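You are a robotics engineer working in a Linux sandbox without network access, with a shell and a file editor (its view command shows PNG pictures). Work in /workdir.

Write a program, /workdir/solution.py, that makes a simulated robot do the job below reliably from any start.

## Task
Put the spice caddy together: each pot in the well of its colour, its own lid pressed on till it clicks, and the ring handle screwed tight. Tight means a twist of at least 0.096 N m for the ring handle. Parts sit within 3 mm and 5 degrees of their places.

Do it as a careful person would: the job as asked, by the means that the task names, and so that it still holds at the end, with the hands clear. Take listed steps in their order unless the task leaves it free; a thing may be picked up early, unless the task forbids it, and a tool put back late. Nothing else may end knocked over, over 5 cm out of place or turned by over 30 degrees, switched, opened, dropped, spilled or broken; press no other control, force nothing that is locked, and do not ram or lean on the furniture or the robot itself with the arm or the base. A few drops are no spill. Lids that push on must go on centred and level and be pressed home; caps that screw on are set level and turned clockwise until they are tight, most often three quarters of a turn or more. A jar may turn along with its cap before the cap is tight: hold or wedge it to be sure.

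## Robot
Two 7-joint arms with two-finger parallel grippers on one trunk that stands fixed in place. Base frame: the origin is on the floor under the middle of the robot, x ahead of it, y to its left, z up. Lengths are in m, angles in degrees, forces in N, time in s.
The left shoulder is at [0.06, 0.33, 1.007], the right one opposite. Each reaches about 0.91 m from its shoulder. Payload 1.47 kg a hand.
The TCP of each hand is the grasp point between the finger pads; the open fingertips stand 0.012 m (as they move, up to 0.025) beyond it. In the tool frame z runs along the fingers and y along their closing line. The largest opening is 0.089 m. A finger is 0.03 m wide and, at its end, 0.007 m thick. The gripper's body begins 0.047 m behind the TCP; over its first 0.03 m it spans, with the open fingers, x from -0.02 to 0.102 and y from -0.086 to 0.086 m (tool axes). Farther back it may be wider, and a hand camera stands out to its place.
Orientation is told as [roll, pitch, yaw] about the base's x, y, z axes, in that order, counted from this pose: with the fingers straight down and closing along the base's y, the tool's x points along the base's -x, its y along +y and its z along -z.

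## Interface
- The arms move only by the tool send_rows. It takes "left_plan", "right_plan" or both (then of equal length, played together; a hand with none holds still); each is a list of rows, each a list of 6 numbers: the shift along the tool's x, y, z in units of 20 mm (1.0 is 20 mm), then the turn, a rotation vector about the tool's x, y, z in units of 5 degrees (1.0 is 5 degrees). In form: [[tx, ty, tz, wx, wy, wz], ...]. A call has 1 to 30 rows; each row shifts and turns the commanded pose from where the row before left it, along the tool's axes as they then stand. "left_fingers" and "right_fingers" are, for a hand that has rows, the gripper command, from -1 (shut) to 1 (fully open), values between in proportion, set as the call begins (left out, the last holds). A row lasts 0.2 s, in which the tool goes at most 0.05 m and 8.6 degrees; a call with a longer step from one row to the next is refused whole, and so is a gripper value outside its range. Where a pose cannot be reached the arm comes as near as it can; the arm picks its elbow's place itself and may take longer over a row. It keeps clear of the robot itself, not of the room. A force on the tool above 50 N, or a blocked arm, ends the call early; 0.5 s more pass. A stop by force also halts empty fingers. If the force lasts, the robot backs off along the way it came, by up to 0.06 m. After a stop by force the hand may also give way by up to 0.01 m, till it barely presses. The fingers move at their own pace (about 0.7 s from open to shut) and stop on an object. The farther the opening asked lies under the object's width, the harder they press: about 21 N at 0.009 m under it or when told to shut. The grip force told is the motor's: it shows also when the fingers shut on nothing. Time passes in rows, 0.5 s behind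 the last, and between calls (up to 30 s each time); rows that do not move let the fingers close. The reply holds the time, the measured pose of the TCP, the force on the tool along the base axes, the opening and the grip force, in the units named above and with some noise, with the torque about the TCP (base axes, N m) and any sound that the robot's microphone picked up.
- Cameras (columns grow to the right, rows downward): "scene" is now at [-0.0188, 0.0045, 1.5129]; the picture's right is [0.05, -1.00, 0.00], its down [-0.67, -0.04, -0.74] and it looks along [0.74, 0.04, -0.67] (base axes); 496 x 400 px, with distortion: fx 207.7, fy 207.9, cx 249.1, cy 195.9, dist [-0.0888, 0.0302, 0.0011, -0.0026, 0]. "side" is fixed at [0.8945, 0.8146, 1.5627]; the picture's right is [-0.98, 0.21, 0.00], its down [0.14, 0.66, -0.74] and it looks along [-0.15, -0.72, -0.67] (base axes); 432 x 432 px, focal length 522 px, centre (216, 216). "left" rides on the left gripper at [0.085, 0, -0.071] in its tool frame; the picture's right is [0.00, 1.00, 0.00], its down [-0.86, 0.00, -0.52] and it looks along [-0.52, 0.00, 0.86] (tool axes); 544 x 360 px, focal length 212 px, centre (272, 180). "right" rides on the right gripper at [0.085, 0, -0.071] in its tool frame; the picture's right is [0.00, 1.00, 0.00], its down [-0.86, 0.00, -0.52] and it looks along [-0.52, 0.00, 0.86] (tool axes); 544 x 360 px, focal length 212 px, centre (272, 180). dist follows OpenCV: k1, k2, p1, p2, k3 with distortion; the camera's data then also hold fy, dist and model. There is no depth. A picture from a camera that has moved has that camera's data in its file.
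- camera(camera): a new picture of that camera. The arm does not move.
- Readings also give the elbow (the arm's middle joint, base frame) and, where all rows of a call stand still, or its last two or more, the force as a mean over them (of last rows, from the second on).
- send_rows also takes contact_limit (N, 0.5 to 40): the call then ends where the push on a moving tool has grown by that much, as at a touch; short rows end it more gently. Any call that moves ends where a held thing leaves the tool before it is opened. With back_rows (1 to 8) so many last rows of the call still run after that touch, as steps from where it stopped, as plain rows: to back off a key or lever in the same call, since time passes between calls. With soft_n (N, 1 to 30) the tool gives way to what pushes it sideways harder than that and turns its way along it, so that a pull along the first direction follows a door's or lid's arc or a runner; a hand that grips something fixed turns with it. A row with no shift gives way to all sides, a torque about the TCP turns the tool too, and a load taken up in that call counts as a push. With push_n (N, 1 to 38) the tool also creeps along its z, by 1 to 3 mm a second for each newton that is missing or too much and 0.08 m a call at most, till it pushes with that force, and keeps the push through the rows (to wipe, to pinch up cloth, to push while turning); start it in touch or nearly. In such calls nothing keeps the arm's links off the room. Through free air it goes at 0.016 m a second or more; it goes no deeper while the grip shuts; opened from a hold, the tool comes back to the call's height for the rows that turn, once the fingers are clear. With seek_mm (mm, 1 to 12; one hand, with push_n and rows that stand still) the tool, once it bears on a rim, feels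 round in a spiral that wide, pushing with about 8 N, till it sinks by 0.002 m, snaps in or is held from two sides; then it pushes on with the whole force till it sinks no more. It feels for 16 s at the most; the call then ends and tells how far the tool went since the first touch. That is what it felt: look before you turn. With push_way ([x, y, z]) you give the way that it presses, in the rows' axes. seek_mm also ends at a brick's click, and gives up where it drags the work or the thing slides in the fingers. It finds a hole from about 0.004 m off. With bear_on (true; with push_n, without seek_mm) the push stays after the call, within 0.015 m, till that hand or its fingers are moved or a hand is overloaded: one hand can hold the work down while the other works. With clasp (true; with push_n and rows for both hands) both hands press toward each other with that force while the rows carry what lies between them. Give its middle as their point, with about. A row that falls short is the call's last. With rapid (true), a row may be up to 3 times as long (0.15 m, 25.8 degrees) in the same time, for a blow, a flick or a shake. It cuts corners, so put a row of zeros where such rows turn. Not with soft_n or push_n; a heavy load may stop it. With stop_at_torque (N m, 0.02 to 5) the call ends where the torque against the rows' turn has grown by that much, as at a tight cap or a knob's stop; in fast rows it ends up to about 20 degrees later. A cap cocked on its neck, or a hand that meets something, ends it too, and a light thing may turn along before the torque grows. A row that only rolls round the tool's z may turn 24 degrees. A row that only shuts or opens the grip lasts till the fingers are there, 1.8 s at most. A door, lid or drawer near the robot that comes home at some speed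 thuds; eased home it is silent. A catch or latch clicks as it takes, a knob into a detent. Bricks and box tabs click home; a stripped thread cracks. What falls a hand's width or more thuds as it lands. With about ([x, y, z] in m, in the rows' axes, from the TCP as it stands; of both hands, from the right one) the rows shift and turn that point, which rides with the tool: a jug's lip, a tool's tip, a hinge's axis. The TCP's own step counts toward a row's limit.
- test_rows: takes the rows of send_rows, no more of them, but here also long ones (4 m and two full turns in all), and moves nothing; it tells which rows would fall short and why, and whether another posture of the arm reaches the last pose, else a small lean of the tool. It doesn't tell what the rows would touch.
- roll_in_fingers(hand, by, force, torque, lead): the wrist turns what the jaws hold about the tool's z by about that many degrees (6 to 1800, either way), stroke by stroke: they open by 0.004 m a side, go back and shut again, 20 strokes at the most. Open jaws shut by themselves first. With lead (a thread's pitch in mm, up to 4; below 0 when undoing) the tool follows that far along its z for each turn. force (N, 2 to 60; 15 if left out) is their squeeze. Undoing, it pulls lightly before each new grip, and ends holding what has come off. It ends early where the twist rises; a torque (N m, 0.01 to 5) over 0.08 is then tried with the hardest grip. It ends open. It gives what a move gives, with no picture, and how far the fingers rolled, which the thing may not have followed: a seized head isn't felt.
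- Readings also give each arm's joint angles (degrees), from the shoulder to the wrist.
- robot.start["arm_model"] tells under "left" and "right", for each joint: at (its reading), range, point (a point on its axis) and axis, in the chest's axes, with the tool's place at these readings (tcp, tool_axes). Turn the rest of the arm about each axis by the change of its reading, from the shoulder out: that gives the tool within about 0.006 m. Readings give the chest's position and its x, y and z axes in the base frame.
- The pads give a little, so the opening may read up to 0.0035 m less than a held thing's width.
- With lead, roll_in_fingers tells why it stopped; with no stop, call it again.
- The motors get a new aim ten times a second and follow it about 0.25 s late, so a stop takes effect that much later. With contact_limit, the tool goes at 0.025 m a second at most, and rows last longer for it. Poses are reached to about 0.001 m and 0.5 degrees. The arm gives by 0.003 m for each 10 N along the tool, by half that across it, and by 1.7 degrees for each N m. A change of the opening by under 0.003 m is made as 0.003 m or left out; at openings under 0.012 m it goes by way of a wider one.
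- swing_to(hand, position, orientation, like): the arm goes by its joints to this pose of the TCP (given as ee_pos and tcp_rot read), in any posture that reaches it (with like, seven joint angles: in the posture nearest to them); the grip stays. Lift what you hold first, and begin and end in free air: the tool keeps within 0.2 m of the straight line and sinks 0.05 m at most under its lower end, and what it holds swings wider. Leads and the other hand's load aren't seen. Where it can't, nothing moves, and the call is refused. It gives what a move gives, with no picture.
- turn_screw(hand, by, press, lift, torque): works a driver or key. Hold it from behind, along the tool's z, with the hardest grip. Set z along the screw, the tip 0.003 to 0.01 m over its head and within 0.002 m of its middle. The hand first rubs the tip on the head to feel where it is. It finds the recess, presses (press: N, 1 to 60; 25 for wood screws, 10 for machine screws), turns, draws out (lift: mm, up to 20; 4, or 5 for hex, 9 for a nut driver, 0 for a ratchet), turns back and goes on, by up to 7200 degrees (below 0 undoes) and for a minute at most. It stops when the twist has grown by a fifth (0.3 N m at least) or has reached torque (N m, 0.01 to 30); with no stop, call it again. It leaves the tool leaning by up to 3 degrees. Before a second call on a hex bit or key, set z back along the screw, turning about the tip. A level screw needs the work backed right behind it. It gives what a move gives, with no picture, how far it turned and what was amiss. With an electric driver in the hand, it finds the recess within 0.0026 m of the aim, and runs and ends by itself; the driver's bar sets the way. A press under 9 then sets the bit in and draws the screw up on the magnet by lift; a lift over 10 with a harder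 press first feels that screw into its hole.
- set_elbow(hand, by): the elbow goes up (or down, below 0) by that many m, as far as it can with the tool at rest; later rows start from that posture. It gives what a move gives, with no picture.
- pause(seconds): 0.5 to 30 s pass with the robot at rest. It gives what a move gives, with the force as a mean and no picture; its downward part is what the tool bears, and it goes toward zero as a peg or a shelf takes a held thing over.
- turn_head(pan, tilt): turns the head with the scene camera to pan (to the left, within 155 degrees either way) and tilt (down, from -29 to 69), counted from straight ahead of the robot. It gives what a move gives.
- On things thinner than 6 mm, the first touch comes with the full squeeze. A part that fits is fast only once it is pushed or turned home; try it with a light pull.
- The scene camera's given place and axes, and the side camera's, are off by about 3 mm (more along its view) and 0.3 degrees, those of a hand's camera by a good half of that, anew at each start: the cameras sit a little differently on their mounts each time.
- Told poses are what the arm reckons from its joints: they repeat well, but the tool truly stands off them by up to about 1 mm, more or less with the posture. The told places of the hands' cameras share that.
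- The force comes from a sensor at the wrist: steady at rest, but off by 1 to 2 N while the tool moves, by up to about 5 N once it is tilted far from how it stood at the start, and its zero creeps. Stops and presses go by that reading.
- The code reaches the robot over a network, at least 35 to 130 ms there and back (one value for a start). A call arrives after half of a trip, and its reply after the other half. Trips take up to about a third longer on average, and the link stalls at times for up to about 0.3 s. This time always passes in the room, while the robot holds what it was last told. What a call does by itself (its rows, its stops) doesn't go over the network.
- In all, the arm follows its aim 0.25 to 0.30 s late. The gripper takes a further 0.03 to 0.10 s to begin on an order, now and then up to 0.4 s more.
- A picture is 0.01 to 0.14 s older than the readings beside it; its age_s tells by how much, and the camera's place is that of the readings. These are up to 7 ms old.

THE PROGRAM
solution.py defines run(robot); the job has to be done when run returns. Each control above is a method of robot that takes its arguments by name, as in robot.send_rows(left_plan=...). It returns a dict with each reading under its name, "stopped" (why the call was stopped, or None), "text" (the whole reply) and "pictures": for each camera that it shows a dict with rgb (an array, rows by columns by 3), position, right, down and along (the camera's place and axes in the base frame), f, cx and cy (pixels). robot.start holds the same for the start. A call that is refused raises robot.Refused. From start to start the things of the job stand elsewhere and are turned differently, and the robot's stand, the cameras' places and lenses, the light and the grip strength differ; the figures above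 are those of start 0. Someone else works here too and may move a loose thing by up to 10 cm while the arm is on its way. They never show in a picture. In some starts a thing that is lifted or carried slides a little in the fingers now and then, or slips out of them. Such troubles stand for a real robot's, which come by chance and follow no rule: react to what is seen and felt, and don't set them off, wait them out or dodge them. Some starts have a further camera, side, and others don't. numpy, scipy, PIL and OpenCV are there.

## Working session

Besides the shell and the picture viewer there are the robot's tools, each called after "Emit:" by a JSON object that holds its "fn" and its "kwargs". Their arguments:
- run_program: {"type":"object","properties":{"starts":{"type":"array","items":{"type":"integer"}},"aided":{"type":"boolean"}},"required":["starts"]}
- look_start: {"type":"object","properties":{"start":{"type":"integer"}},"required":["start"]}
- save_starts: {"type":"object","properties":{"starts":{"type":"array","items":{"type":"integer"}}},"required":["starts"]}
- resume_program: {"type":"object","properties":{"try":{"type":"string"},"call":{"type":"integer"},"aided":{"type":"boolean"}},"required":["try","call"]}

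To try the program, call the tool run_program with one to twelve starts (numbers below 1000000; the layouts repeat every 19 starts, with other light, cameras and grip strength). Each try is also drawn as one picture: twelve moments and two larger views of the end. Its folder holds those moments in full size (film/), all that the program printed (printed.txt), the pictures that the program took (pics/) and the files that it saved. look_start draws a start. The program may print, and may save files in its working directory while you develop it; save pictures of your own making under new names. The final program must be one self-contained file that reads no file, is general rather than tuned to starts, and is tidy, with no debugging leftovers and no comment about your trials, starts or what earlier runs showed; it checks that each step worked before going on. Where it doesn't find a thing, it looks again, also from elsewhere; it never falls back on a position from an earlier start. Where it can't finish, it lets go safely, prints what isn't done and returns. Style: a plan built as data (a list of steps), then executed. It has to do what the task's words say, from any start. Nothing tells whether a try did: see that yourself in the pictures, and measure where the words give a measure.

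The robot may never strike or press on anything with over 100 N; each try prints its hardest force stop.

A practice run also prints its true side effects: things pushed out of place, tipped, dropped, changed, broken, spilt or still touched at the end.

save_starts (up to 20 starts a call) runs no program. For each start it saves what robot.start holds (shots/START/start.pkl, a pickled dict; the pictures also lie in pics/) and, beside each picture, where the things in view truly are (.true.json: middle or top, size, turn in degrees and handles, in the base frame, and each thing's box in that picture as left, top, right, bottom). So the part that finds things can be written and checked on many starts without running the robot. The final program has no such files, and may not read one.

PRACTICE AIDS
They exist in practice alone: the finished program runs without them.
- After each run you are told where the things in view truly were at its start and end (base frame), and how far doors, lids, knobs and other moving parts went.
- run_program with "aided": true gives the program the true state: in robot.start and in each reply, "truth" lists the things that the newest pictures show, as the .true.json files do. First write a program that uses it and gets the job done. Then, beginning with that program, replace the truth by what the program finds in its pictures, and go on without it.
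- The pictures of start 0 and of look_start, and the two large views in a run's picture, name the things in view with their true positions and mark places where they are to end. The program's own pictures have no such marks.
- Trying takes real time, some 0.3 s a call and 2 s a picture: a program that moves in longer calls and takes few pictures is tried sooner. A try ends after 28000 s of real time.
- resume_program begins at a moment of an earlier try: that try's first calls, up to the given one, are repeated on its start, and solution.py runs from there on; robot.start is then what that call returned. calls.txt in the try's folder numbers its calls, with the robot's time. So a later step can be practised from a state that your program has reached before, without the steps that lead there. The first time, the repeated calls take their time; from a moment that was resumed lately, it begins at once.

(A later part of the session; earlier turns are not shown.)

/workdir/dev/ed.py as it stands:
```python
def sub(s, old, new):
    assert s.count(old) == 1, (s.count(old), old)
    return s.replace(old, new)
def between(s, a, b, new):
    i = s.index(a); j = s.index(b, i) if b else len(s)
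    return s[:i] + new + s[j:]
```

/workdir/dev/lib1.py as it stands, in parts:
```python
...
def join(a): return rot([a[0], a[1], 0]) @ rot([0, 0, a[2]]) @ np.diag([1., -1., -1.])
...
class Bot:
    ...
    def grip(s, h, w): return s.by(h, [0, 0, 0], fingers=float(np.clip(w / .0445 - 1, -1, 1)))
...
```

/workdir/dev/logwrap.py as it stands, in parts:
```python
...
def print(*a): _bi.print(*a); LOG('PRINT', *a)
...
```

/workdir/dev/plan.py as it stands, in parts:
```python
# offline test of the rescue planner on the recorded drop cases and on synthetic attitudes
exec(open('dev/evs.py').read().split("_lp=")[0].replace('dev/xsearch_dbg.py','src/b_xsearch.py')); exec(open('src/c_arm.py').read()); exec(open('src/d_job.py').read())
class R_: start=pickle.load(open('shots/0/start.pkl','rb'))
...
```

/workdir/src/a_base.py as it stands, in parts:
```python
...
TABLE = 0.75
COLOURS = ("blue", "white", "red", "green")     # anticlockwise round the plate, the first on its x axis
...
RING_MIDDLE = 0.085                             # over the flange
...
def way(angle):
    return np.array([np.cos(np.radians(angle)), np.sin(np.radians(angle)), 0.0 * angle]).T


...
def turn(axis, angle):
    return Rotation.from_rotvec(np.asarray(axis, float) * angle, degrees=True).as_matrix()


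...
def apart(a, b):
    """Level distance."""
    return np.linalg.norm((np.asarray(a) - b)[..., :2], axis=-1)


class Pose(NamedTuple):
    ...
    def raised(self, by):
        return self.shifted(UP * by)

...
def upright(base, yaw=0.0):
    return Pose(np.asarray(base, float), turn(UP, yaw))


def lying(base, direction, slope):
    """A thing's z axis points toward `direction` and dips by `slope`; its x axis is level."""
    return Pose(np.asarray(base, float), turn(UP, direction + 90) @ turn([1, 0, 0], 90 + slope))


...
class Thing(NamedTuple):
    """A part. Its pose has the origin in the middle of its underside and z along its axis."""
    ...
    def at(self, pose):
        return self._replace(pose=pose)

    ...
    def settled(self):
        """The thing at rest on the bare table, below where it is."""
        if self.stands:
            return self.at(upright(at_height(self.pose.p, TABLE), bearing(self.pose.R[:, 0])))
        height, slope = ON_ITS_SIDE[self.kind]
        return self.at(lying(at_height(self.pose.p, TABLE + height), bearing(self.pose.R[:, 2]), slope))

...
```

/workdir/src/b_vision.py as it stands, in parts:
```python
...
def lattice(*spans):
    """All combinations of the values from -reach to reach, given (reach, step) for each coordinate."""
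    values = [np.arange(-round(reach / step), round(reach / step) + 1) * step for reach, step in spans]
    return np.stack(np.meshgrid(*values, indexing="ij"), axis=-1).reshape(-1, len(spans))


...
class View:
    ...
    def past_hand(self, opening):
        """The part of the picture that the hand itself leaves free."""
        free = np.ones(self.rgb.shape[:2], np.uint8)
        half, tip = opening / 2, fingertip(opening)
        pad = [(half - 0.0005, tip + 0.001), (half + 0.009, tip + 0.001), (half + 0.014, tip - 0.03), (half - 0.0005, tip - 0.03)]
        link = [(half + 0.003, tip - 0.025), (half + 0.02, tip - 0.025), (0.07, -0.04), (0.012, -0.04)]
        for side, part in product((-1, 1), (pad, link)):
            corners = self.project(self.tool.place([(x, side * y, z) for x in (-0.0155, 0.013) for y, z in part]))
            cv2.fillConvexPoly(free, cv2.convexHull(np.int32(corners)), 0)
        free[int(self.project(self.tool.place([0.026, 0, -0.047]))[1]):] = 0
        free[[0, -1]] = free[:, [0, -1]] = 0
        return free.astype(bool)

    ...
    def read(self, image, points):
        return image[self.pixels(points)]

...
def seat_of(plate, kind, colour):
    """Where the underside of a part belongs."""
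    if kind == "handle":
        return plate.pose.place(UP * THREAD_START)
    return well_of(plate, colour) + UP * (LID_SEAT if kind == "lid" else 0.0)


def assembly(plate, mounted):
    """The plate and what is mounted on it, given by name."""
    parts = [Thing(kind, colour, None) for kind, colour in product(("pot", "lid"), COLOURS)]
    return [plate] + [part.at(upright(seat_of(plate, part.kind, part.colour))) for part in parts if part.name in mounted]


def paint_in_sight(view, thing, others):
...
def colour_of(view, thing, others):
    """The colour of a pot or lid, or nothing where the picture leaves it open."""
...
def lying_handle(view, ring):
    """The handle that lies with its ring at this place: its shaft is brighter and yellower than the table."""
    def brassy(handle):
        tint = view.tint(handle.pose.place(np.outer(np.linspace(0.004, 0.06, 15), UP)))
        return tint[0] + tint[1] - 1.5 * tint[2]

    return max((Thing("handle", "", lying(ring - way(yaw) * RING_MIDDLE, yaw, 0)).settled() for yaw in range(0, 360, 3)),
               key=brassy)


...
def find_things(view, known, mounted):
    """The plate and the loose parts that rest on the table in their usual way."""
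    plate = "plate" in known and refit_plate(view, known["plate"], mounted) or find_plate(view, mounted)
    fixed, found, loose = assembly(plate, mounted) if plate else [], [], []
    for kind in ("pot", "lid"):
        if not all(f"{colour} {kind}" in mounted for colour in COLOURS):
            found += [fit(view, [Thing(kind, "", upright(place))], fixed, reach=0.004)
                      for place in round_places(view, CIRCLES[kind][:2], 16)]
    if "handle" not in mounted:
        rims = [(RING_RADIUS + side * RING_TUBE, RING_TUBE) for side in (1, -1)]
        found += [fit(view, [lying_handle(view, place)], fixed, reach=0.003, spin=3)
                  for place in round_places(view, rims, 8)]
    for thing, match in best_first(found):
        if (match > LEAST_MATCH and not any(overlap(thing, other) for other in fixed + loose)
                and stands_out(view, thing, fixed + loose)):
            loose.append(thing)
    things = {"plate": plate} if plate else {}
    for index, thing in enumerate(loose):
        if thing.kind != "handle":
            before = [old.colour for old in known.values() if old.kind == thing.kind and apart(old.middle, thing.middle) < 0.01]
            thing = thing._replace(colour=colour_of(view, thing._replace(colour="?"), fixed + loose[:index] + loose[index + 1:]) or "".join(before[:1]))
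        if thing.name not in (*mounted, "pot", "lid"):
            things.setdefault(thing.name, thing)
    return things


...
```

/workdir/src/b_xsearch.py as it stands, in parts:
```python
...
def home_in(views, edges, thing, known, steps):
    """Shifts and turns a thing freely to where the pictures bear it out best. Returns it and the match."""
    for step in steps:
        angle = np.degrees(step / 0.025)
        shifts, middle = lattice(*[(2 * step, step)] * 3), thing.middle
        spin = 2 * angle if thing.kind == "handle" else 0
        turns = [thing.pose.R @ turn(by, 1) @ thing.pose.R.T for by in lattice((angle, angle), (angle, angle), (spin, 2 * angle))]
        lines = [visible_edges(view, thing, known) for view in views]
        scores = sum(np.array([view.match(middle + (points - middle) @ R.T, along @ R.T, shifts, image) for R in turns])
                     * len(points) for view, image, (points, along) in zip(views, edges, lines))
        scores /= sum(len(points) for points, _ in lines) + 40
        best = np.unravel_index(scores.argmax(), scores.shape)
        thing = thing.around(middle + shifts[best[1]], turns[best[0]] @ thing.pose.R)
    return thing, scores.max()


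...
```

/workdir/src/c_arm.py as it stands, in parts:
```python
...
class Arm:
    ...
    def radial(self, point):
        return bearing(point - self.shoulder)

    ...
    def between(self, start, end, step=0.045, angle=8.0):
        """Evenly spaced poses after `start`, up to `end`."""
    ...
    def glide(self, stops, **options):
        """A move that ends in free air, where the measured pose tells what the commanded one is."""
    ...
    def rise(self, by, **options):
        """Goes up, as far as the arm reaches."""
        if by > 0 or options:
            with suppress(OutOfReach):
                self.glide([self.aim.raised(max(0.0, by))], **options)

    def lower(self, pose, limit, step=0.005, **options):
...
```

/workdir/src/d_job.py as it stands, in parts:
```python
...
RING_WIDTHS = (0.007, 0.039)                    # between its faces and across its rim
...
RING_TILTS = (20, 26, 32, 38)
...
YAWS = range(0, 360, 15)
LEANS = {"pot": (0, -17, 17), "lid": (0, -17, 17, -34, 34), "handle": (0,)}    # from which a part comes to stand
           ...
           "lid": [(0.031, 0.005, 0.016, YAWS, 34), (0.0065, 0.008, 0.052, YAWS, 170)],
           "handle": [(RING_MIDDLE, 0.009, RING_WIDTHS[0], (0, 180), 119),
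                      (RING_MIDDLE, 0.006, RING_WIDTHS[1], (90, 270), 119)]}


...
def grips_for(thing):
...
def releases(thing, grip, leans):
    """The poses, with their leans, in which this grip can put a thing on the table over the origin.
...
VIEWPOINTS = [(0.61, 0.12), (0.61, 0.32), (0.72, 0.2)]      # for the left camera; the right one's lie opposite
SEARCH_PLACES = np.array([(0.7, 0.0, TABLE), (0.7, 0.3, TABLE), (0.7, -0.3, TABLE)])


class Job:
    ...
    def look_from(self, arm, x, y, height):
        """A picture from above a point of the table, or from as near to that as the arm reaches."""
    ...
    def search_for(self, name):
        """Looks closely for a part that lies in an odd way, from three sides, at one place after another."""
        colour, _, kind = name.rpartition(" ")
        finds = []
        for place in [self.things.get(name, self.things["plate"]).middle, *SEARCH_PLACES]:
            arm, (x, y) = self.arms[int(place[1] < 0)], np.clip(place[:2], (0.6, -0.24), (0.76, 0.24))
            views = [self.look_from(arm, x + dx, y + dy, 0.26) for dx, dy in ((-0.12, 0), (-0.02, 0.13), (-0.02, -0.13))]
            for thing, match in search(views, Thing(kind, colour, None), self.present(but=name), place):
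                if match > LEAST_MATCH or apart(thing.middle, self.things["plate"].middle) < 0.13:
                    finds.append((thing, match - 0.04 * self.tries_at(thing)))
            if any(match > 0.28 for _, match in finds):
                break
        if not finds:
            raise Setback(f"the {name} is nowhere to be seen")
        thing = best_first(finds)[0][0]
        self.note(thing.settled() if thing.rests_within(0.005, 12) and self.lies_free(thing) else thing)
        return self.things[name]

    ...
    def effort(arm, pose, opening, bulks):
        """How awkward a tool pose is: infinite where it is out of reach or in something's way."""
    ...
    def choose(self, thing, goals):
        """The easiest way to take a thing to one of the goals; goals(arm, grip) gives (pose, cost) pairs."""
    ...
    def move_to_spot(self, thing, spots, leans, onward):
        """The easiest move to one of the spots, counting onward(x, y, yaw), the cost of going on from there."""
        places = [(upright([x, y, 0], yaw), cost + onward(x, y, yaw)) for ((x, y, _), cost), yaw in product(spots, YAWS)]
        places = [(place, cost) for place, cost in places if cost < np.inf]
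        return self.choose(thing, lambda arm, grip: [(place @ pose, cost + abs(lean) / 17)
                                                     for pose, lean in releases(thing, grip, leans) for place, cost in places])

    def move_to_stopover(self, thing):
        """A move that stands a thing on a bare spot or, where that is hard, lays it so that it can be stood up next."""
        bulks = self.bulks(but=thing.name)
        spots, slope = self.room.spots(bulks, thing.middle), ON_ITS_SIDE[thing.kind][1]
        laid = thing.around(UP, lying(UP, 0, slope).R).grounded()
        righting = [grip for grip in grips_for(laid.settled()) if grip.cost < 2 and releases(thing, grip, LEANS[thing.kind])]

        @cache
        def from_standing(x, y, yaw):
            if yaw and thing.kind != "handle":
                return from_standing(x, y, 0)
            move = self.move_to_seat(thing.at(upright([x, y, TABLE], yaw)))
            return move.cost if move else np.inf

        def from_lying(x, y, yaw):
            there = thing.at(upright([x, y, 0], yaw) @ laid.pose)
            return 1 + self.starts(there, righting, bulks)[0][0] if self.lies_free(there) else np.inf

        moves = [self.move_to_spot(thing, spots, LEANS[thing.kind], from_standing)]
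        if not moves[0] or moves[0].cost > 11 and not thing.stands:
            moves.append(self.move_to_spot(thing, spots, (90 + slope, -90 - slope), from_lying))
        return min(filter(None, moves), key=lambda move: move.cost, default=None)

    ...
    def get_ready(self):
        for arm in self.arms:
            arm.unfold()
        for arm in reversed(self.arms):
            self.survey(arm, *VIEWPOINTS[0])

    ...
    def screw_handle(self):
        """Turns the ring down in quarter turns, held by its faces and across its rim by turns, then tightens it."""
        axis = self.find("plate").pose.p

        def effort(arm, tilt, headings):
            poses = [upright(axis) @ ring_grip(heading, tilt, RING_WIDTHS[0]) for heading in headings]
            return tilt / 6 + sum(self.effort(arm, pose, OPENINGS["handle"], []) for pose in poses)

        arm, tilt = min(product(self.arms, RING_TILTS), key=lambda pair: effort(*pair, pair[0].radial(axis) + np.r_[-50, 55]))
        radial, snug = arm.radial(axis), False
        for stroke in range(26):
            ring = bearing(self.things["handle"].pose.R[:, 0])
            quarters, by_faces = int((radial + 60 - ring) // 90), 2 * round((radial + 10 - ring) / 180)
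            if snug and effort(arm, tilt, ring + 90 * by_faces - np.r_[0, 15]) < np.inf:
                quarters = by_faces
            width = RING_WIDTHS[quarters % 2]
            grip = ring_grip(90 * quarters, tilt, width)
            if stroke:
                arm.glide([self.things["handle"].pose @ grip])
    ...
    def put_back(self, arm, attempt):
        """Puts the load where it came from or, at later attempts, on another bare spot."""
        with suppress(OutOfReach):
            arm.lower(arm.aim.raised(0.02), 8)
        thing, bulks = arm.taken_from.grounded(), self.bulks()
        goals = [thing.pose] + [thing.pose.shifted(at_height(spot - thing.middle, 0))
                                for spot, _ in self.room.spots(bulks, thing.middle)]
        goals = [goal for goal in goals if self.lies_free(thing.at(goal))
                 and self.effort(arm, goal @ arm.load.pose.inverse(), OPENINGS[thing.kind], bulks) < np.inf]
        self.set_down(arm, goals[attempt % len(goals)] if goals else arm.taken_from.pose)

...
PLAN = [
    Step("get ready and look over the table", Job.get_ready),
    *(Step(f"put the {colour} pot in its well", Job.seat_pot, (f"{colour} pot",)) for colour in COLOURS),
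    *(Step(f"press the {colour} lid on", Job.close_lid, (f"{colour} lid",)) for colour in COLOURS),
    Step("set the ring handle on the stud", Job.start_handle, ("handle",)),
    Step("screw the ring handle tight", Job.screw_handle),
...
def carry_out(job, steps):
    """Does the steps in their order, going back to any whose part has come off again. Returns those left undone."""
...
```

```bash
cd /workdir && python3 - <<'EOF'
exec(open('dev/ed.py').read())
s=open('src/d_job.py').read()
s=sub(s,'''           "handle": [(RING_MIDDLE, 0.009, RING_WIDTHS[0], (0, 180), 119),
''','''           "handle": [(RING_MIDDLE, 0.009, RING_WIDTHS[0], (0, 180), 119),
                      (RING_MIDDLE, 0.002, RING_WIDTHS[0], (0, 180), 119),
''')
open('src/d_job.py','w').write(s)
EOF
python3 dev/t.py; grep -n 'PICK green lid' -A26 runs/025_start16/log.txt | tail -5 | cut -c1-200; sed -n '430,445p' runs/025_start16/calls.txt; tail -1 runs/025_start16/calls.txt
```

```text
[0.627 0.08  0.763] [[ 0.01 -0.06 -1.  ]
 [ 0.72  0.7  -0.03]
 [ 0.7  -0.71  0.05]] [0.5941 0.0789 0.7647] {'plate': array([0.703, 0.086, 0.755]), 'handle': array([0.627, 0.08 , 0.763])}
3.7 0.007 -40 left tilt 19 roll 6 head 4 0.219 0.0118 0.0053
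3.8 0.007 -40 right tilt 19 roll 6 head 4 0.104 0.0118 0.0053
3.9 0.007 -40 left tilt 36 roll 6 head 6 0.265 0.0134 0.0016
4.0 0.007 -40 right tilt 36 roll 6 head 6 0.152 0.0134 0.0016
4.9 0.007 -40 left tilt 2 roll 6 head 2 0.154 0.0072 0.0095
5.1 0.007 -40 right tilt 2 roll 6 head 2 0.043 0.0072 0.0095
7.2 0.007 -20 left tilt 2 roll 26 head 4 0.187 0.003 0.0018
7.5 0.007 -40 left tilt 2 roll 6 head 2 0.154 0.0021 0.0025
7.6 0.007 -40 right tilt 2 roll 6 head 2 0.044 0.0021 0.0025
8.8 0.007 -40 left tilt -15 roll 6 head 1 0.079 -0.0005 0.0062
30
     stop left 12.5 w=0.007 spin -40 tilt 19 roll 6 head 4 -> tilt 27 roll 0 head -45 lean 95 at [ 0.66 -0.16] t=3
     stop left 4.8 w=0.01556 spin 0.0 tilt 56 roll 0 head -45 -> tilt -39 roll 0 head 60 lean 0 at [ 0.6  -0.12] t=3
     seat left 1.7
286-214 fingers<let_go<close_lid l t=970.8 [673.4, 47.7, 835.3] [-0.1, 32.1, 149.9] F [0.7, 1.2, 0.8] Mz -0.1 o 0.0401 J [7, 35, 17, 107, -24, 8, 11] {'fingers': -0.1}  
287-215 glide<rise<let_go l t=972.0 [671.6, 47.5, 905.1] [-0.1, 32.1, 149.9] F [0.7, 1.2, 0.8] Mz -0.11 o 0.0401 J [2, 28, 24, 106, -20, 17, 7]   
288-216 glide<rise<let_go l t=973.1 [670.4, 49.4, 904.7] [0.3, 31.0, 150.1] F [0.7, 1.1, 0.6] Mz -0.09 o 0.0401 J [1, 28, 24, 106, -19, 18, 6]   
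289-===== set the ring handle on the stud
290-217 glide<park<travel l t=976.6 [470.6, 439.7, 1069.8] [-0.2, 31.1, 179.7] F [0.7, 0.5, 0.6] Mz -0.05 o 0.0401 J [-27, -32, 8, 141, 21, 44, -32]   
430 956.6 s send_rows
431 958.1 s send_rows
432 960.0 s send_rows
433 960.1 s camera
434 962.5 s send_rows
435 963.8 s send_rows
436 966.3 s send_rows
437 969.4 s send_rows
438 970.8 s send_rows
439 972.0 s send_rows
440 973.1 s send_rows
441 976.6 s send_rows
442 979.5 s send_rows
443 979.6 s camera
444 983.6 s send_rows
445 987.4 s send_rows
1087 3773.0 s send_rows
```

```bash
cd /workdir && cat > dev/res.py <<'EOF'

def _run(robot):
    job = Job(robot)
    job.mounted |= {f'{c} {k}' for c in COLOURS for k in ('pot', 'lid')}
    job.get_ready()
    job.room.places += [np.array(p) for p in ((.55,-.25),(.78,-.25),(.58,.29),(.8,.22))]
    steps = [s for s in PLAN[1:] if not (s.parts and job.mounted.issuperset(s.parts))]
    left = carry_out(job, steps[:-1]) + carry_out(job, steps[-1:])
    print("Not done: " + "; ".join(step.what for step in left) if left else "The spice caddy is together.")
EOF
sh dev/mk logwrap res
```

```text
(no output)
```

Emit:
{"fn": "resume_program", "kwargs": {"try": "025_start16", "call": 440, "aided": true}}

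```text
start 16: the program ran to its end; ended at 1382 s after 176 calls; force stops 0; side effects: none; picture: runs/026_start16/film.png
truly, at the start (base frame, m): caddy plate middle [0.703, 0.088, 0.758], turned -76.0 degrees; red spice pot middle [0.571, 0.337, 0.77], turned -94.0 degrees; green spice pot middle [0.823, 0.253, 0.77], turned -82.0 degrees; blue spice pot middle [0.696, 0.328, 0.77], turned -96.0 degrees; white spice pot middle [0.725, 0.245, 0.77], turned -65.0 degrees; ring handle middle [0.745, -0.19, 0.757], turned 146.0 degrees; red pot lid middle [0.733, -0.093, 0.769], turned -93.0 degrees; green pot lid middle [0.539, -0.061, 0.769], turned 72.0 degrees; blue pot lid middle [0.64, -0.153, 0.769], turned 144.0 degrees; white pot lid middle [0.551, -0.163, 0.769], turned -126.0 degrees; water jug middle [0.65, 0.75, 0.855], turned -160.0 degrees
truly, at the end (base frame, m): caddy plate middle [0.703, 0.087, 0.758], turned -77.0 degrees; red spice pot middle [0.66, 0.114, 0.774], turned -108.0 degrees; green spice pot middle [0.677, 0.044, 0.774], turned -110.0 degrees; blue spice pot middle [0.746, 0.061, 0.774], turned -112.0 degrees; white spice pot middle [0.729, 0.131, 0.774], turned -125.0 degrees; ring handle middle [0.703, 0.087, 0.811], turned 21.0 degrees; red pot lid middle [0.66, 0.114, 0.807], turned -151.0 degrees; green pot lid middle [0.677, 0.044, 0.807], turned 82.0 degrees; blue pot lid middle [0.746, 0.061, 0.807], turned 127.0 degrees; white pot lid middle [0.729, 0.131, 0.807], turned 24.0 degrees; plain brass plate middle [0.75, -0.36, 0.76], turned 0.0 degrees; water jug middle [0.65, 0.75, 0.855], turned -160.0 degrees
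The spice caddy is together.
```

```bash
cd /workdir; grep -n 'PICK\|PRINT\|SEARCH\|finds\|=====\|V refine\|Error' runs/026_start16/log.txt | cut -c1-200 | head -60
```

```text
12:===== set the ring handle on the stud
43:   V finds [(0.36, [627, 80, 764]), (0.35, [627, 80, 764])]
44:   V SEARCH handle tilt 89 [627.  80. 764.]  [(90, [-0.1, -0.1, -2.0])]
45:   PICK handle left cost 12.6 w=0.007 spin -40 tilt 21 roll 8 head 5 -> tilt 27 roll 0 head -30 lean 95 at [ 0.67  -0.076  0.776]
48:   V refine handle  m=0.50 err [-0.4, -0.6, -2.0] yaw 0.3 tilt 90
52:   V refine handle  m=0.52 err [-0.5, -0.3, -2.0] yaw 0.3 tilt 90
62:   PICK handle left cost 4.5 w=0.01556 spin 0.0 tilt 56 roll -0 head -29 -> tilt -39 roll 0 head -135 lean 0 at [ 0.625 -0.075  0.75 ]
65:   V refine handle  m=0.63 err [0.5, -1.2, 0.3] yaw 0.5 tilt 95
69:   V refine handle  m=0.55 err [1.0, -1.1, 0.3] yaw 0.5 tilt 95
76:   PICK handle left cost 1.7 w=0.007 spin 0.0 tilt 20 roll 0 head -45 -> tilt 20 roll 0 head 24 lean 0 at [0.703 0.087 0.763]
79:   V refine handle stands m=0.53 err [0.1, -0.8, 0.0] yaw -2.4 tilt 0
83:   V refine handle stands m=0.46 err [0.4, -0.8, -0.0] yaw 0.0 tilt 0
101:===== screw the ring handle tight
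200:===== draw the hands back
204:PRINT The spice caddy is together.
```

```bash
cd /workdir && sh dev/mk && awk 'length>120{print FILENAME": "FNR": "length}' src/*.py; python3 - <<'EOF'
import ast,re,collections
s=open('solution.py').read(); t=ast.parse(s)
defs=[]
for n in ast.walk(t):
    if isinstance(n,(ast.FunctionDef,ast.ClassDef)): defs.append(n.name)
    if isinstance(n,ast.Name) and isinstance(n.ctx,ast.Store) and n.id.isupper(): defs.append(n.id)
    if isinstance(n,ast.alias): defs.append(n.asname or n.name)
    if isinstance(n,ast.Attribute) and isinstance(n.ctx,ast.Store): defs.append(n.attr)
for d in set(defs):
    if len(re.findall(r'\b'+d+r'\b',s))<2: print('unused',d)
for f in ast.walk(t):
    if isinstance(f,ast.FunctionDef):
        st={n.id for n in ast.walk(f) if isinstance(n,ast.Name) and isinstance(n.ctx,ast.Store)}|{a.arg for a in f.args.args}
        ld={n.id for n in ast.walk(f) if isinstance(n,ast.Name) and isinstance(n.ctx,ast.Load)}
        if st-ld-{'_','self'}: print(f.name,st-ld-{'_','self'})
print(len(s.splitlines()),len(s))
EOF
```

```text
src/b_vision.py: 132: 130
src/b_vision.py: 258: 121
src/b_vision.py: 338: 121
src/b_vision.py: 371: 128
src/b_vision.py: 372: 152
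src/b_xsearch.py: 53: 130
src/d_job.py: 168: 121
src/d_job.py: 253: 121
src/d_job.py: 256: 127
src/d_job.py: 263: 125
src/d_job.py: 501: 126
unused __matmul__
unused run
1555 74002
```

```bash
cd /workdir && python3 - <<'EOF'
exec(open('dev/ed.py').read())
s=open('src/b_vision.py').read()
s=sub(s,"        pad = [(half - 0.0005, tip + 0.001), (half + 0.009, tip + 0.001), (half + 0.014, tip - 0.03), (half - 0.0005, tip - 0.03)]\n",
"        pad = np.add([half, tip], [(-0.0005, 0.001), (0.009, 0.001), (0.014, -0.03), (-0.0005, -0.03)])\n")
s=sub(s,"    return [plate] + [part.at(upright(seat_of(plate, part.kind, part.colour))) for part in parts if part.name in mounted]\n",
"    return [plate] + [part.at(upright(seat_of(plate, part.kind, part.colour)))\n                      for part in parts if part.name in mounted]\n")
s=sub(s,'''    return max((Thing("handle", "", lying(ring - way(yaw) * RING_MIDDLE, yaw, 0)).settled() for yaw in range(0, 360, 3)),
               key=brassy)
''','''    poses = [lying(ring - way(yaw) * RING_MIDDLE, yaw, 0) for yaw in range(0, 360, 3)]
    return max((Thing("handle", "", pose).settled() for pose in poses), key=brassy)
''')
s=between(s,'''            before = [old.colour for old in known.values()''','''        if thing.name not in (*mounted''','''            colour = colour_of(view, thing._replace(colour="?"), fixed + loose[:index] + loose[index + 1:])
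            before = (old.colour for old in known.values()
                      if old.kind == thing.kind and apart(old.middle, thing.middle) < 0.01)
            thing = thing._replace(colour=colour or next(before, ""))
''')
open('src/b_vision.py','w').write(s)
s=open('src/b_xsearch.py').read()
s=sub(s,"        turns = [thing.pose.R @ turn(by, 1) @ thing.pose.R.T for by in lattice((angle, angle), (angle, angle), (spin, 2 * angle))]\n",
"        turns = [turn(thing.pose.R @ by, 1) for by in lattice((angle, angle), (angle, angle), (spin, 2 * angle))]\n")
open('src/b_xsearch.py','w').write(s)
s=open('src/d_job.py').read()
s=sub(s,"            views = [self.look_from(arm, x + dx, y + dy, 0.26) for dx, dy in ((-0.12, 0), (-0.02, 0.13), (-0.02, -0.13))]\n",
"            views = [self.look_from(arm, x + dx, y + dy, 0.26) for dx, dy in SEARCH_SIDES]\n")
s=sub(s,"SEARCH_PLACES = np.array([(0.7, 0.0, TABLE), (0.7, 0.3, TABLE), (0.7, -0.3, TABLE)])\n",
"SEARCH_PLACES = np.array([(0.7, 0.0, TABLE), (0.7, 0.3, TABLE), (0.7, -0.3, TABLE)])\nSEARCH_SIDES = [(-0.12, 0.0), (-0.02, 0.13), (-0.02, -0.13)]\n")
s=between(s,"        places = [(upright([x, y, 0], yaw), cost + onward","    def move_to_stopover",'''        costs = [(x, y, yaw, cost + onward(x, y, yaw)) for ((x, y, _), cost), yaw in product(spots, YAWS)]
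        places = [(upright([x, y, 0], yaw), cost) for x, y, yaw, cost in costs if cost < np.inf]

        def goals(_, grip):
            return [(place @ pose, cost + abs(lean) / 17)
                    for (pose, lean), (place, cost) in product(releases(thing, grip, leans), places)]

        return self.choose(thing, goals)

''')
s=sub(s,"        righting = [grip for grip in grips_for(laid.settled()) if grip.cost < 2 and releases(thing, grip, LEANS[thing.kind])]\n",
"        leans = LEANS[thing.kind]\n        righting = [grip for grip in grips_for(laid.settled()) if grip.cost < 2 and releases(thing, grip, leans)]\n")
s=sub(s,"moves = [self.move_to_spot(thing, spots, LEANS[thing.kind], from_standing)]","moves = [self.move_to_spot(thing, spots, leans, from_standing)]")
s=sub(s,"        arm, tilt = min(product(self.arms, RING_TILTS), key=lambda pair: effort(*pair, pair[0].radial(axis) + np.r_[-50, 55]))\n",
"        arm, tilt = min(product(self.arms, RING_TILTS),\n                        key=lambda pair: effort(*pair, pair[0].radial(axis) + np.r_[-50, 55]))\n")
open('src/d_job.py','w').write(s)
s=open('src/c_arm.py').read()
s=sub(s,'''        if by > 0 or options:
            with suppress(OutOfReach):
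                self.glide([self.aim.raised(max(0.0, by))], **options)
''','''        with suppress(OutOfReach):
            self.glide([self.aim.raised(max(0.0, by))], **options)
''')
open('src/c_arm.py','w').write(s)
EOF
grep -n 'rise(' src/*.py; sh dev/mk && awk 'length>120{print FILENAME": "FNR": "length}' src/*.py
```

```text
src/c_arm.py:155:    def rise(self, by, **options):
src/c_arm.py:188:        self.rise(1.08 - self.aim.p[2], opening=WIDE)
src/d_job.py:352:        arm.rise(0.1 if thing.kind == "handle" else 0.07)
src/d_job.py:425:        arm.rise(0.08)
src/d_job.py:593:        arm.rise(min(0.08, TABLE + 0.22 - arm.aim.p[2]))
```

```bash
cd /workdir && sh dev/mk logwrap
```

```text
(no output)
```

Emit:
{"fn": "run_program", "kwargs": {"starts": [1,2,9,11,14,15,17,18,19,32], "aided": true}}

```text
start 1: the program ran to its end; ended at 666 s after 344 calls; force stops 0; side effects: none; picture: runs/027_start1/film.png
truly, at the start (base frame, m): caddy plate middle [0.68, -0.059, 0.758], turned -89.0 degrees; red spice pot middle [0.606, 0.225, 0.77], turned -68.0 degrees; green spice pot middle [0.786, 0.222, 0.77], turned -67.0 degrees; blue spice pot middle [0.584, 0.078, 0.77], turned -102.0 degrees; white spice pot middle [0.67, 0.126, 0.77], turned -73.0 degrees; ring handle middle [0.743, -0.228, 0.757], turned -139.0 degrees; red pot lid middle [0.577, -0.208, 0.769], turned -78.0 degrees; green pot lid middle [0.768, -0.347, 0.769], turned 118.0 degrees; blue pot lid middle [0.64, -0.298, 0.769], turned -98.0 degrees; white pot lid middle [0.558, -0.323, 0.769], turned 89.0 degrees; plain brass plate middle [0.75, -0.51, 0.76], turned 0.0 degrees
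truly, at the end (base frame, m): caddy plate middle [0.678, -0.057, 0.758], turned -91.0 degrees; red spice pot middle [0.644, -0.022, 0.774], turned -84.0 degrees; green spice pot middle [0.643, -0.091, 0.774], turned -119.0 degrees; blue spice pot middle [0.713, -0.094, 0.774], turned -99.0 degrees; white spice pot middle [0.714, -0.023, 0.774], turned -33.0 degrees; ring handle middle [0.678, -0.057, 0.811], turned 70.0 degrees; red pot lid middle [0.644, -0.022, 0.807], turned -64.0 degrees; green pot lid middle [0.643, -0.091, 0.807], turned 168.0 degrees; blue pot lid middle [0.713, -0.094, 0.807], turned -86.0 degrees; white pot lid middle [0.714, -0.023, 0.807], turned 122.0 degrees; water jug middle [0.65, 0.6, 0.855], turned -160.0 degrees; plain brass plate middle [0.75, -0.51, 0.76], turned 0.0 degrees
press the green lid on: the right arm stopped: stopped in row 4 (right hand): the held thing left the tool; the commanded pose is now the measured one
The spice caddy is together.

start 2: the program ran to its end; ended at 562 s after 304 calls; force stops 0; side effects: none; picture: runs/027_start2/film.png
truly, at the start (base frame, m): caddy plate middle [0.699, -0.016, 0.758], turned -103.0 degrees; red spice pot middle [0.607, 0.26, 0.77], turned -65.0 degrees; green spice pot middle [0.695, 0.243, 0.77], turned -103.0 degrees; blue spice pot middle [0.556, 0.143, 0.77], turned -82.0 degrees; white spice pot middle [0.631, 0.166, 0.77], turned -102.0 degrees; ring handle middle [0.783, -0.199, 0.757], turned -15.0 degrees; red pot lid middle [0.678, -0.168, 0.769], turned 141.0 degrees; green pot lid middle [0.566, -0.206, 0.769], turned 52.0 degrees; blue pot lid middle [0.669, -0.265, 0.769], turned 64.0 degrees; white pot lid middle [0.571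, -0.293, 0.769], turned 96.0 degrees
truly, at the end (base frame, m): caddy plate middle [0.697, -0.016, 0.758], turned -104.0 degrees; red spice pot middle [0.672, 0.027, 0.774], turned -96.0 degrees; green spice pot middle [0.655, -0.042, 0.774], turned -88.0 degrees; blue spice pot middle [0.724, -0.059, 0.774], turned -98.0 degrees; white spice pot middle [0.741, 0.01, 0.774], turned -103.0 degrees; ring handle middle [0.697, -0.016, 0.811], turned -106.0 degrees; red pot lid middle [0.672, 0.027, 0.807], turned 156.0 degrees; green pot lid middle [0.655, -0.042, 0.807], turned 67.0 degrees; blue pot lid middle [0.724, -0.059, 0.807], turned 79.0 degrees; white pot lid middle [0.741, 0.01, 0.807], turned 126.0 degrees; water jug middle [0.65, 0.65, 0.855], turned -160.0 degrees; plain brass plate middle [0.75, -0.46, 0.76], turned 0.0 degrees
The spice caddy is together.

start 9: the program ran to its end; ended at 731 s after 361 calls; force stops 0; side effects: none; picture: runs/027_start9/film.png
truly, at the start (base frame, m): caddy plate middle [0.718, -0.065, 0.758], turned -89.0 degrees; red spice pot middle [0.622, 0.216, 0.77], turned -68.0 degrees; green spice pot middle [0.754, 0.178, 0.77], turned -106.0 degrees; blue spice pot middle [0.572, 0.132, 0.77], turned -82.0 degrees; white spice pot middle [0.823, 0.079, 0.77], turned -80.0 degrees; ring handle middle [0.748, -0.333, 0.757], turned -151.0 degrees; red pot lid middle [0.645, -0.256, 0.769], turned -98.0 degrees; green pot lid middle [0.537, -0.212, 0.769], turned -55.0 degrees; blue pot lid middle [0.727, -0.228, 0.769], turned 42.0 degrees; white pot lid middle [0.568, -0.34, 0.769], turned 125.0 degrees
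truly, at the end (base frame, m): caddy plate middle [0.718, -0.066, 0.758], turned -89.0 degrees; red spice pot middle [0.682, -0.031, 0.774], turned -83.0 degrees; green spice pot middle [0.683, -0.102, 0.774], turned -167.0 degrees; blue spice pot middle [0.754, -0.1, 0.774], turned -168.0 degrees; white spice pot middle [0.752, -0.03, 0.774], turned -128.0 degrees; ring handle middle [0.718, -0.066, 0.811], turned 68.0 degrees; red pot lid middle [0.682, -0.031, 0.807], turned -68.0 degrees; green pot lid middle [0.683, -0.102, 0.807], turned -56.0 degrees; blue pot lid middle [0.754, -0.1, 0.807], turned 42.0 degrees; white pot lid middle [0.752, -0.03, 0.807], turned 154.0 degrees; water jug middle [0.65, 0.6, 0.855], turned -160.0 degrees; plain brass plate middle [0.75, -0.51, 0.76], turned 0.0 degrees
put the blue pot in its well: the right arm stopped: stopped in row 12 (right hand): the held thing left the tool; the commanded pose is now the measured one
The spice caddy is together.

start 11: the program ran to its end; ended at 658 s after 328 calls; force stops 0; side effects: none; picture: runs/027_start11/film.png
truly, at the start (base frame, m): caddy plate middle [0.723, 0.041, 0.758], turned -88.0 degrees; red spice pot middle [0.606, 0.338, 0.77], turned -88.0 degrees; green spice pot middle [0.696, 0.326, 0.77], turned -59.0 degrees; blue spice pot middle [0.609, 0.172, 0.77], turned -91.0 degrees; white spice pot middle [0.725, 0.229, 0.77], turned -123.0 degrees; ring handle middle [0.786, -0.212, 0.757], turned 105.0 degrees; red pot lid middle [0.673, -0.203, 0.769], turned -25.0 degrees; green pot lid middle [0.571, -0.162, 0.769], turned -53.0 degrees; blue pot lid middle [0.708, -0.108, 0.769], turned 179.0 degrees; white pot lid middle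 [0.595, -0.268, 0.769], turned -177.0 degrees; water jug middle [0.65, 0.7, 0.855], turned -160.0 degrees; plain brass plate middle [0.75, -0.41, 0.76], turned 0.0 degrees
truly, at the end (base frame, m): caddy plate middle [0.727, 0.046, 0.758], turned -88.0 degrees; red spice pot middle [0.691, 0.08, 0.774], turned -109.0 degrees; green spice pot middle [0.694, 0.009, 0.774], turned -106.0 degrees; blue spice pot middle [0.764, 0.012, 0.774], turned -106.0 degrees; white spice pot middle [0.762, 0.082, 0.774], turned 177.0 degrees; ring handle middle [0.727, 0.046, 0.811], turned 23.0 degrees; red pot lid middle [0.691, 0.08, 0.807], turned -11.0 degrees; green pot lid middle [0.694, 0.009, 0.807], turned -38.0 degrees; blue pot lid middle [0.764, 0.012, 0.807], turned -166.0 degrees; white pot lid middle [0.762, 0.082, 0.807], turned -147.0 degrees; water jug middle [0.65, 0.7, 0.855], turned -160.0 degrees; plain brass plate middle [0.75, -0.41, 0.76], turned 0.0 degrees
put the red pot in its well: the red pot is not where it was
The spice caddy is together.

start 14: the program ran to its end; ended at 1098 s after 530 calls; force stops 0; side effects: none; picture: runs/027_start14/film.png
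truly, at the start (base frame, m): caddy plate middle [0.726, 0.154, 0.758], turned -76.0 degrees; red spice pot middle [0.576, 0.406, 0.77], turned -61.0 degrees; green spice pot middle [0.733, 0.413, 0.77], turned -63.0 degrees; blue spice pot middle [0.571, 0.298, 0.77], turned -63.0 degrees; white spice pot middle [0.693, 0.311, 0.77], turned -64.0 degrees; ring handle middle [0.553, -0.065, 0.757], turned 100.0 degrees; red pot lid middle [0.796, -0.068, 0.769], turned -83.0 degrees; green pot lid middle [0.617, -0.014, 0.769], turned -97.0 degrees; blue pot lid middle [0.666, -0.136, 0.769], turned -160.0 degrees; white pot lid middle [0.706, -0.015, 0.769], turned -76.0 degrees
truly, at the end (base frame, m): caddy plate middle [0.717, 0.151, 0.758], turned -76.0 degrees; red spice pot middle [0.674, 0.176, 0.774], turned -82.0 degrees; green spice pot middle [0.691, 0.107, 0.774], turned -94.0 degrees; blue spice pot middle [0.759, 0.125, 0.774], turned -78.0 degrees; white spice pot middle [0.742, 0.193, 0.774], turned -161.0 degrees; ring handle middle [0.717, 0.151, 0.811], turned -148.0 degrees; red pot lid middle [0.674, 0.176, 0.807], turned -54.0 degrees; green pot lid middle [0.691, 0.107, 0.807], turned -97.0 degrees; blue pot lid middle [0.759, 0.125, 0.807], turned -130.0 degrees; white pot lid middle [0.742, 0.193, 0.807], turned -61.0 degrees; plain brass plate middle [0.75, -0.31, 0.76], turned 0.0 degrees
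put the white pot in its well: the left arm stopped: stopped in row 4 (left hand): the held thing left the tool; the commanded pose is now the measured one
put the white pot in its well: the left arm stopped: stopped in row 4 (left hand): the held thing left the tool; the commanded pose is now the measured one
put the red pot in its well: something is in the way of the red pot
freeing the left hand: something is in the way of the red pot
freeing the left hand: something is in the way of the red pot
freeing the left hand: something is in the way of the red pot
freeing the left hand: something is in the way of the red pot
set the ring handle on the stud: something is in the way of the handle
freeing the left hand: something is in the way of the handle
freeing the left hand: something is in the way of the handle
freeing the left hand: something is in the way of the handle
freeing the left hand: something is in the way of the handle
set the ring handle on the stud: the handle is not where it was
set the ring handle on the stud: the handle is not where it was
set the ring handle on the stud: the handle is not where it was
set the ring handle on the stud: the left arm stopped: stopped in row 4 (left hand): the held thing left the tool; the commanded pose is now the measured one
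The spice caddy is together.

start 15: the program ran to its end; ended at 596 s after 321 calls; force stops 0; side effects: none; picture: runs/027_start15/film.png
truly, at the start (base frame, m): caddy plate middle [0.685, -0.048, 0.758], turned -80.0 degrees; red spice pot middle [0.573, 0.2, 0.77], turned -83.0 degrees; green spice pot middle [0.74, 0.237, 0.77], turned -123.0 degrees; blue spice pot middle [0.592, 0.108, 0.77], turned -105.0 degrees; white spice pot middle [0.764, 0.14, 0.77], turned -87.0 degrees; ring handle middle [0.743, -0.211, 0.757], turned 73.0 degrees; red pot lid middle [0.576, -0.251, 0.769], turned 54.0 degrees; green pot lid middle [0.786, -0.305, 0.769], turned -80.0 degrees; blue pot lid middle [0.667, -0.337, 0.769], turned -107.0 degrees; white pot lid middle [0.568, -0.356, 0.769], turned -161.0 degrees; plain brass plate middle [0.75, -0.51, 0.76], turned 0.0 degrees
truly, at the end (base frame, m): caddy plate middle [0.685, -0.048, 0.758], turned -80.0 degrees; red spice pot middle [0.644, -0.019, 0.774], turned -98.0 degrees; green spice pot middle [0.657, -0.089, 0.774], turned -138.0 degrees; blue spice pot middle [0.727, -0.077, 0.774], turned -106.0 degrees; white spice pot middle [0.715, -0.007, 0.774], turned -133.0 degrees; ring handle middle [0.685, -0.048, 0.811], turned -111.0 degrees; red pot lid middle [0.644, -0.019, 0.807], turned 70.0 degrees; green pot lid middle [0.657, -0.089, 0.807], turned -65.0 degrees; blue pot lid middle [0.727, -0.077, 0.807], turned -92.0 degrees; white pot lid middle [0.715, -0.007, 0.807], turned -131.0 degrees; water jug middle [0.65, 0.6, 0.855], turned -160.0 degrees; plain brass plate middle [0.75, -0.51, 0.76], turned 0.0 degrees
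The spice caddy is together.

start 17: the program ran to its end; ended at 584 s after 310 calls; force stops 0; side effects: none; picture: runs/027_start17/film.png
truly, at the start (base frame, m): caddy plate middle [0.676, 0.168, 0.758], turned -91.0 degrees; red spice pot middle [0.575, 0.386, 0.77], turned -64.0 degrees; green spice pot middle [0.682, 0.41, 0.77], turned -66.0 degrees; blue spice pot middle [0.618, 0.309, 0.77], turned -95.0 degrees; white spice pot middle [0.693, 0.316, 0.77], turned -96.0 degrees; ring handle middle [0.783, -0.034, 0.757], turned 162.0 degrees; red pot lid middle [0.645, -0.017, 0.769], turned 89.0 degrees; green pot lid middle [0.573, -0.016, 0.769], turned -176.0 degrees; blue pot lid middle [0.646, -0.156, 0.769], turned 40.0 degrees; white pot lid middle [0.552, -0.104, 0.769], turned -4.0 degrees
truly, at the end (base frame, m): caddy plate middle [0.672, 0.17, 0.758], turned -91.0 degrees; red spice pot middle [0.637, 0.206, 0.774], turned -79.0 degrees; green spice pot middle [0.636, 0.136, 0.774], turned -51.0 degrees; blue spice pot middle [0.707, 0.135, 0.774], turned -110.0 degrees; white spice pot middle [0.708, 0.205, 0.774], turned -170.0 degrees; ring handle middle [0.672, 0.17, 0.811], turned -154.0 degrees; red pot lid middle [0.637, 0.206, 0.807], turned 104.0 degrees; green pot lid middle [0.636, 0.136, 0.807], turned -161.0 degrees; blue pot lid middle [0.707, 0.135, 0.807], turned 56.0 degrees; white pot lid middle [0.708, 0.205, 0.807], turned 27.0 degrees; plain brass plate middle [0.75, -0.31, 0.76], turned 0.0 degrees
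The spice caddy is together.

start 18: the program ran to its end; ended at 598 s after 320 calls; force stops 0; side effects: none; picture: runs/027_start18/film.png
truly, at the start (base frame, m): caddy plate middle [0.711, 0.081, 0.758], turned -79.0 degrees; red spice pot middle [0.591, 0.342, 0.77], turned -111.0 degrees; green spice pot middle [0.708, 0.373, 0.77], turned -106.0 degrees; blue spice pot middle [0.589, 0.251, 0.77], turned -108.0 degrees; white spice pot middle [0.768, 0.29, 0.77], turned -81.0 degrees; ring handle middle [0.8, -0.095, 0.757], turned -134.0 degrees; red pot lid middle [0.684, -0.109, 0.769], turned -98.0 degrees; green pot lid middle [0.592, -0.103, 0.769], turned 88.0 degrees; blue pot lid middle [0.716, -0.196, 0.769], turned 138.0 degrees; white pot lid middle [0.563, -0.193, 0.769], turned 115.0 degrees
truly, at the end (base frame, m): caddy plate middle [0.711, 0.081, 0.758], turned -79.0 degrees; red spice pot middle [0.67, 0.109, 0.774], turned -127.0 degrees; green spice pot middle [0.683, 0.04, 0.774], turned -136.0 degrees; blue spice pot middle [0.753, 0.053, 0.774], turned -109.0 degrees; white spice pot middle [0.74, 0.122, 0.774], turned -142.0 degrees; ring handle middle [0.711, 0.081, 0.811], turned 20.0 degrees; red pot lid middle [0.67, 0.109, 0.807], turned -83.0 degrees; green pot lid middle [0.683, 0.04, 0.807], turned 103.0 degrees; blue pot lid middle [0.753, 0.053, 0.807], turned 152.0 degrees; white pot lid middle [0.74, 0.122, 0.807], turned 130.0 degrees; plain brass plate middle [0.75, -0.36, 0.76], turned 0.0 degrees; water jug middle [0.65, 0.75, 0.855], turned -160.0 degrees
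The spice caddy is together.

start 19: the program ran to its end; ended at 595 s after 316 calls; force stops 0; side effects: none; picture: runs/027_start19/film.png
truly, at the start (base frame, m): caddy plate middle [0.71, 0.064, 0.758], turned -83.0 degrees; red spice pot middle [0.576, 0.288, 0.77], turned -85.0 degrees; green spice pot middle [0.793, 0.309, 0.77], turned -62.0 degrees; blue spice pot middle [0.564, 0.148, 0.77], turned -72.0 degrees; white spice pot middle [0.738, 0.212, 0.77], turned -97.0 degrees; ring handle middle [0.776, -0.117, 0.757], turned -13.0 degrees; red pot lid middle [0.641, -0.127, 0.769], turned -167.0 degrees; green pot lid middle [0.636, -0.256, 0.769], turned 168.0 degrees; blue pot lid middle [0.758, -0.253, 0.769], turned 139.0 degrees; white pot lid middle [0.554, -0.18, 0.769], turned -80.0 degrees
truly, at the end (base frame, m): caddy plate middle [0.709, 0.064, 0.758], turned -83.0 degrees; red spice pot middle [0.671, 0.095, 0.774], turned -101.0 degrees; green spice pot middle [0.678, 0.025, 0.774], turned -96.0 degrees; blue spice pot middle [0.749, 0.033, 0.774], turned -88.0 degrees; white spice pot middle [0.741, 0.103, 0.774], turned -142.0 degrees; ring handle middle [0.709, 0.064, 0.811], turned 23.0 degrees; red pot lid middle [0.671, 0.095, 0.807], turned -152.0 degrees; green pot lid middle [0.678, 0.025, 0.807], turned -177.0 degrees; blue pot lid middle [0.749, 0.033, 0.807], turned 166.0 degrees; white pot lid middle [0.741, 0.103, 0.807], turned -46.0 degrees; water jug middle [0.65, 0.7, 0.855], turned -160.0 degrees; plain brass plate middle [0.75, -0.41, 0.76], turned 0.0 degrees
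set the ring handle on the stud: the right arm stopped: stopped in row 4 (right hand): the held thing left the tool; the commanded pose is now the measured one
The spice caddy is together.

start 32: the program ran to its end; ended at 640 s after 337 calls; force stops 0; side effects: none; picture: runs/027_start32/film.png
truly, at the start (base frame, m): caddy plate middle [0.666, 0.055, 0.758], turned -99.0 degrees; red spice pot middle [0.584, 0.289, 0.77], turned -57.0 degrees; green spice pot middle [0.807, 0.224, 0.77], turned -50.0 degrees; blue spice pot middle [0.603, 0.196, 0.77], turned -98.0 degrees; white spice pot middle [0.701, 0.231, 0.77], turned -79.0 degrees; ring handle middle [0.781, -0.137, 0.757], turned 139.0 degrees; red pot lid middle [0.583, -0.144, 0.769], turned 5.0 degrees; green pot lid middle [0.544, -0.256, 0.769], turned -13.0 degrees; blue pot lid middle [0.68, -0.124, 0.769], turned 138.0 degrees; white pot lid middle [0.661, -0.241, 0.769], turned -41.0 degrees
truly, at the end (base frame, m): caddy plate middle [0.666, 0.055, 0.758], turned -99.0 degrees; red spice pot middle [0.637, 0.096, 0.774], turned -71.0 degrees; green spice pot middle [0.626, 0.026, 0.774], turned -36.0 degrees; blue spice pot middle [0.696, 0.015, 0.774], turned -114.0 degrees; white spice pot middle [0.707, 0.085, 0.774], turned -140.0 degrees; ring handle middle [0.666, 0.055, 0.811], turned -161.0 degrees; red pot lid middle [0.637, 0.096, 0.807], turned 34.0 degrees; green pot lid middle [0.626, 0.026, 0.807], turned 1.0 degrees; blue pot lid middle [0.696, 0.015, 0.807], turned 152.0 degrees; white pot lid middle [0.707, 0.085, 0.807], turned -27.0 degrees; water jug middle [0.65, 0.7, 0.855], turned -160.0 degrees; plain brass plate middle [0.75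, -0.41, 0.76], turned 0.0 degrees
put the red pot in its well: the red pot is not where it was
The spice caddy is together.
```

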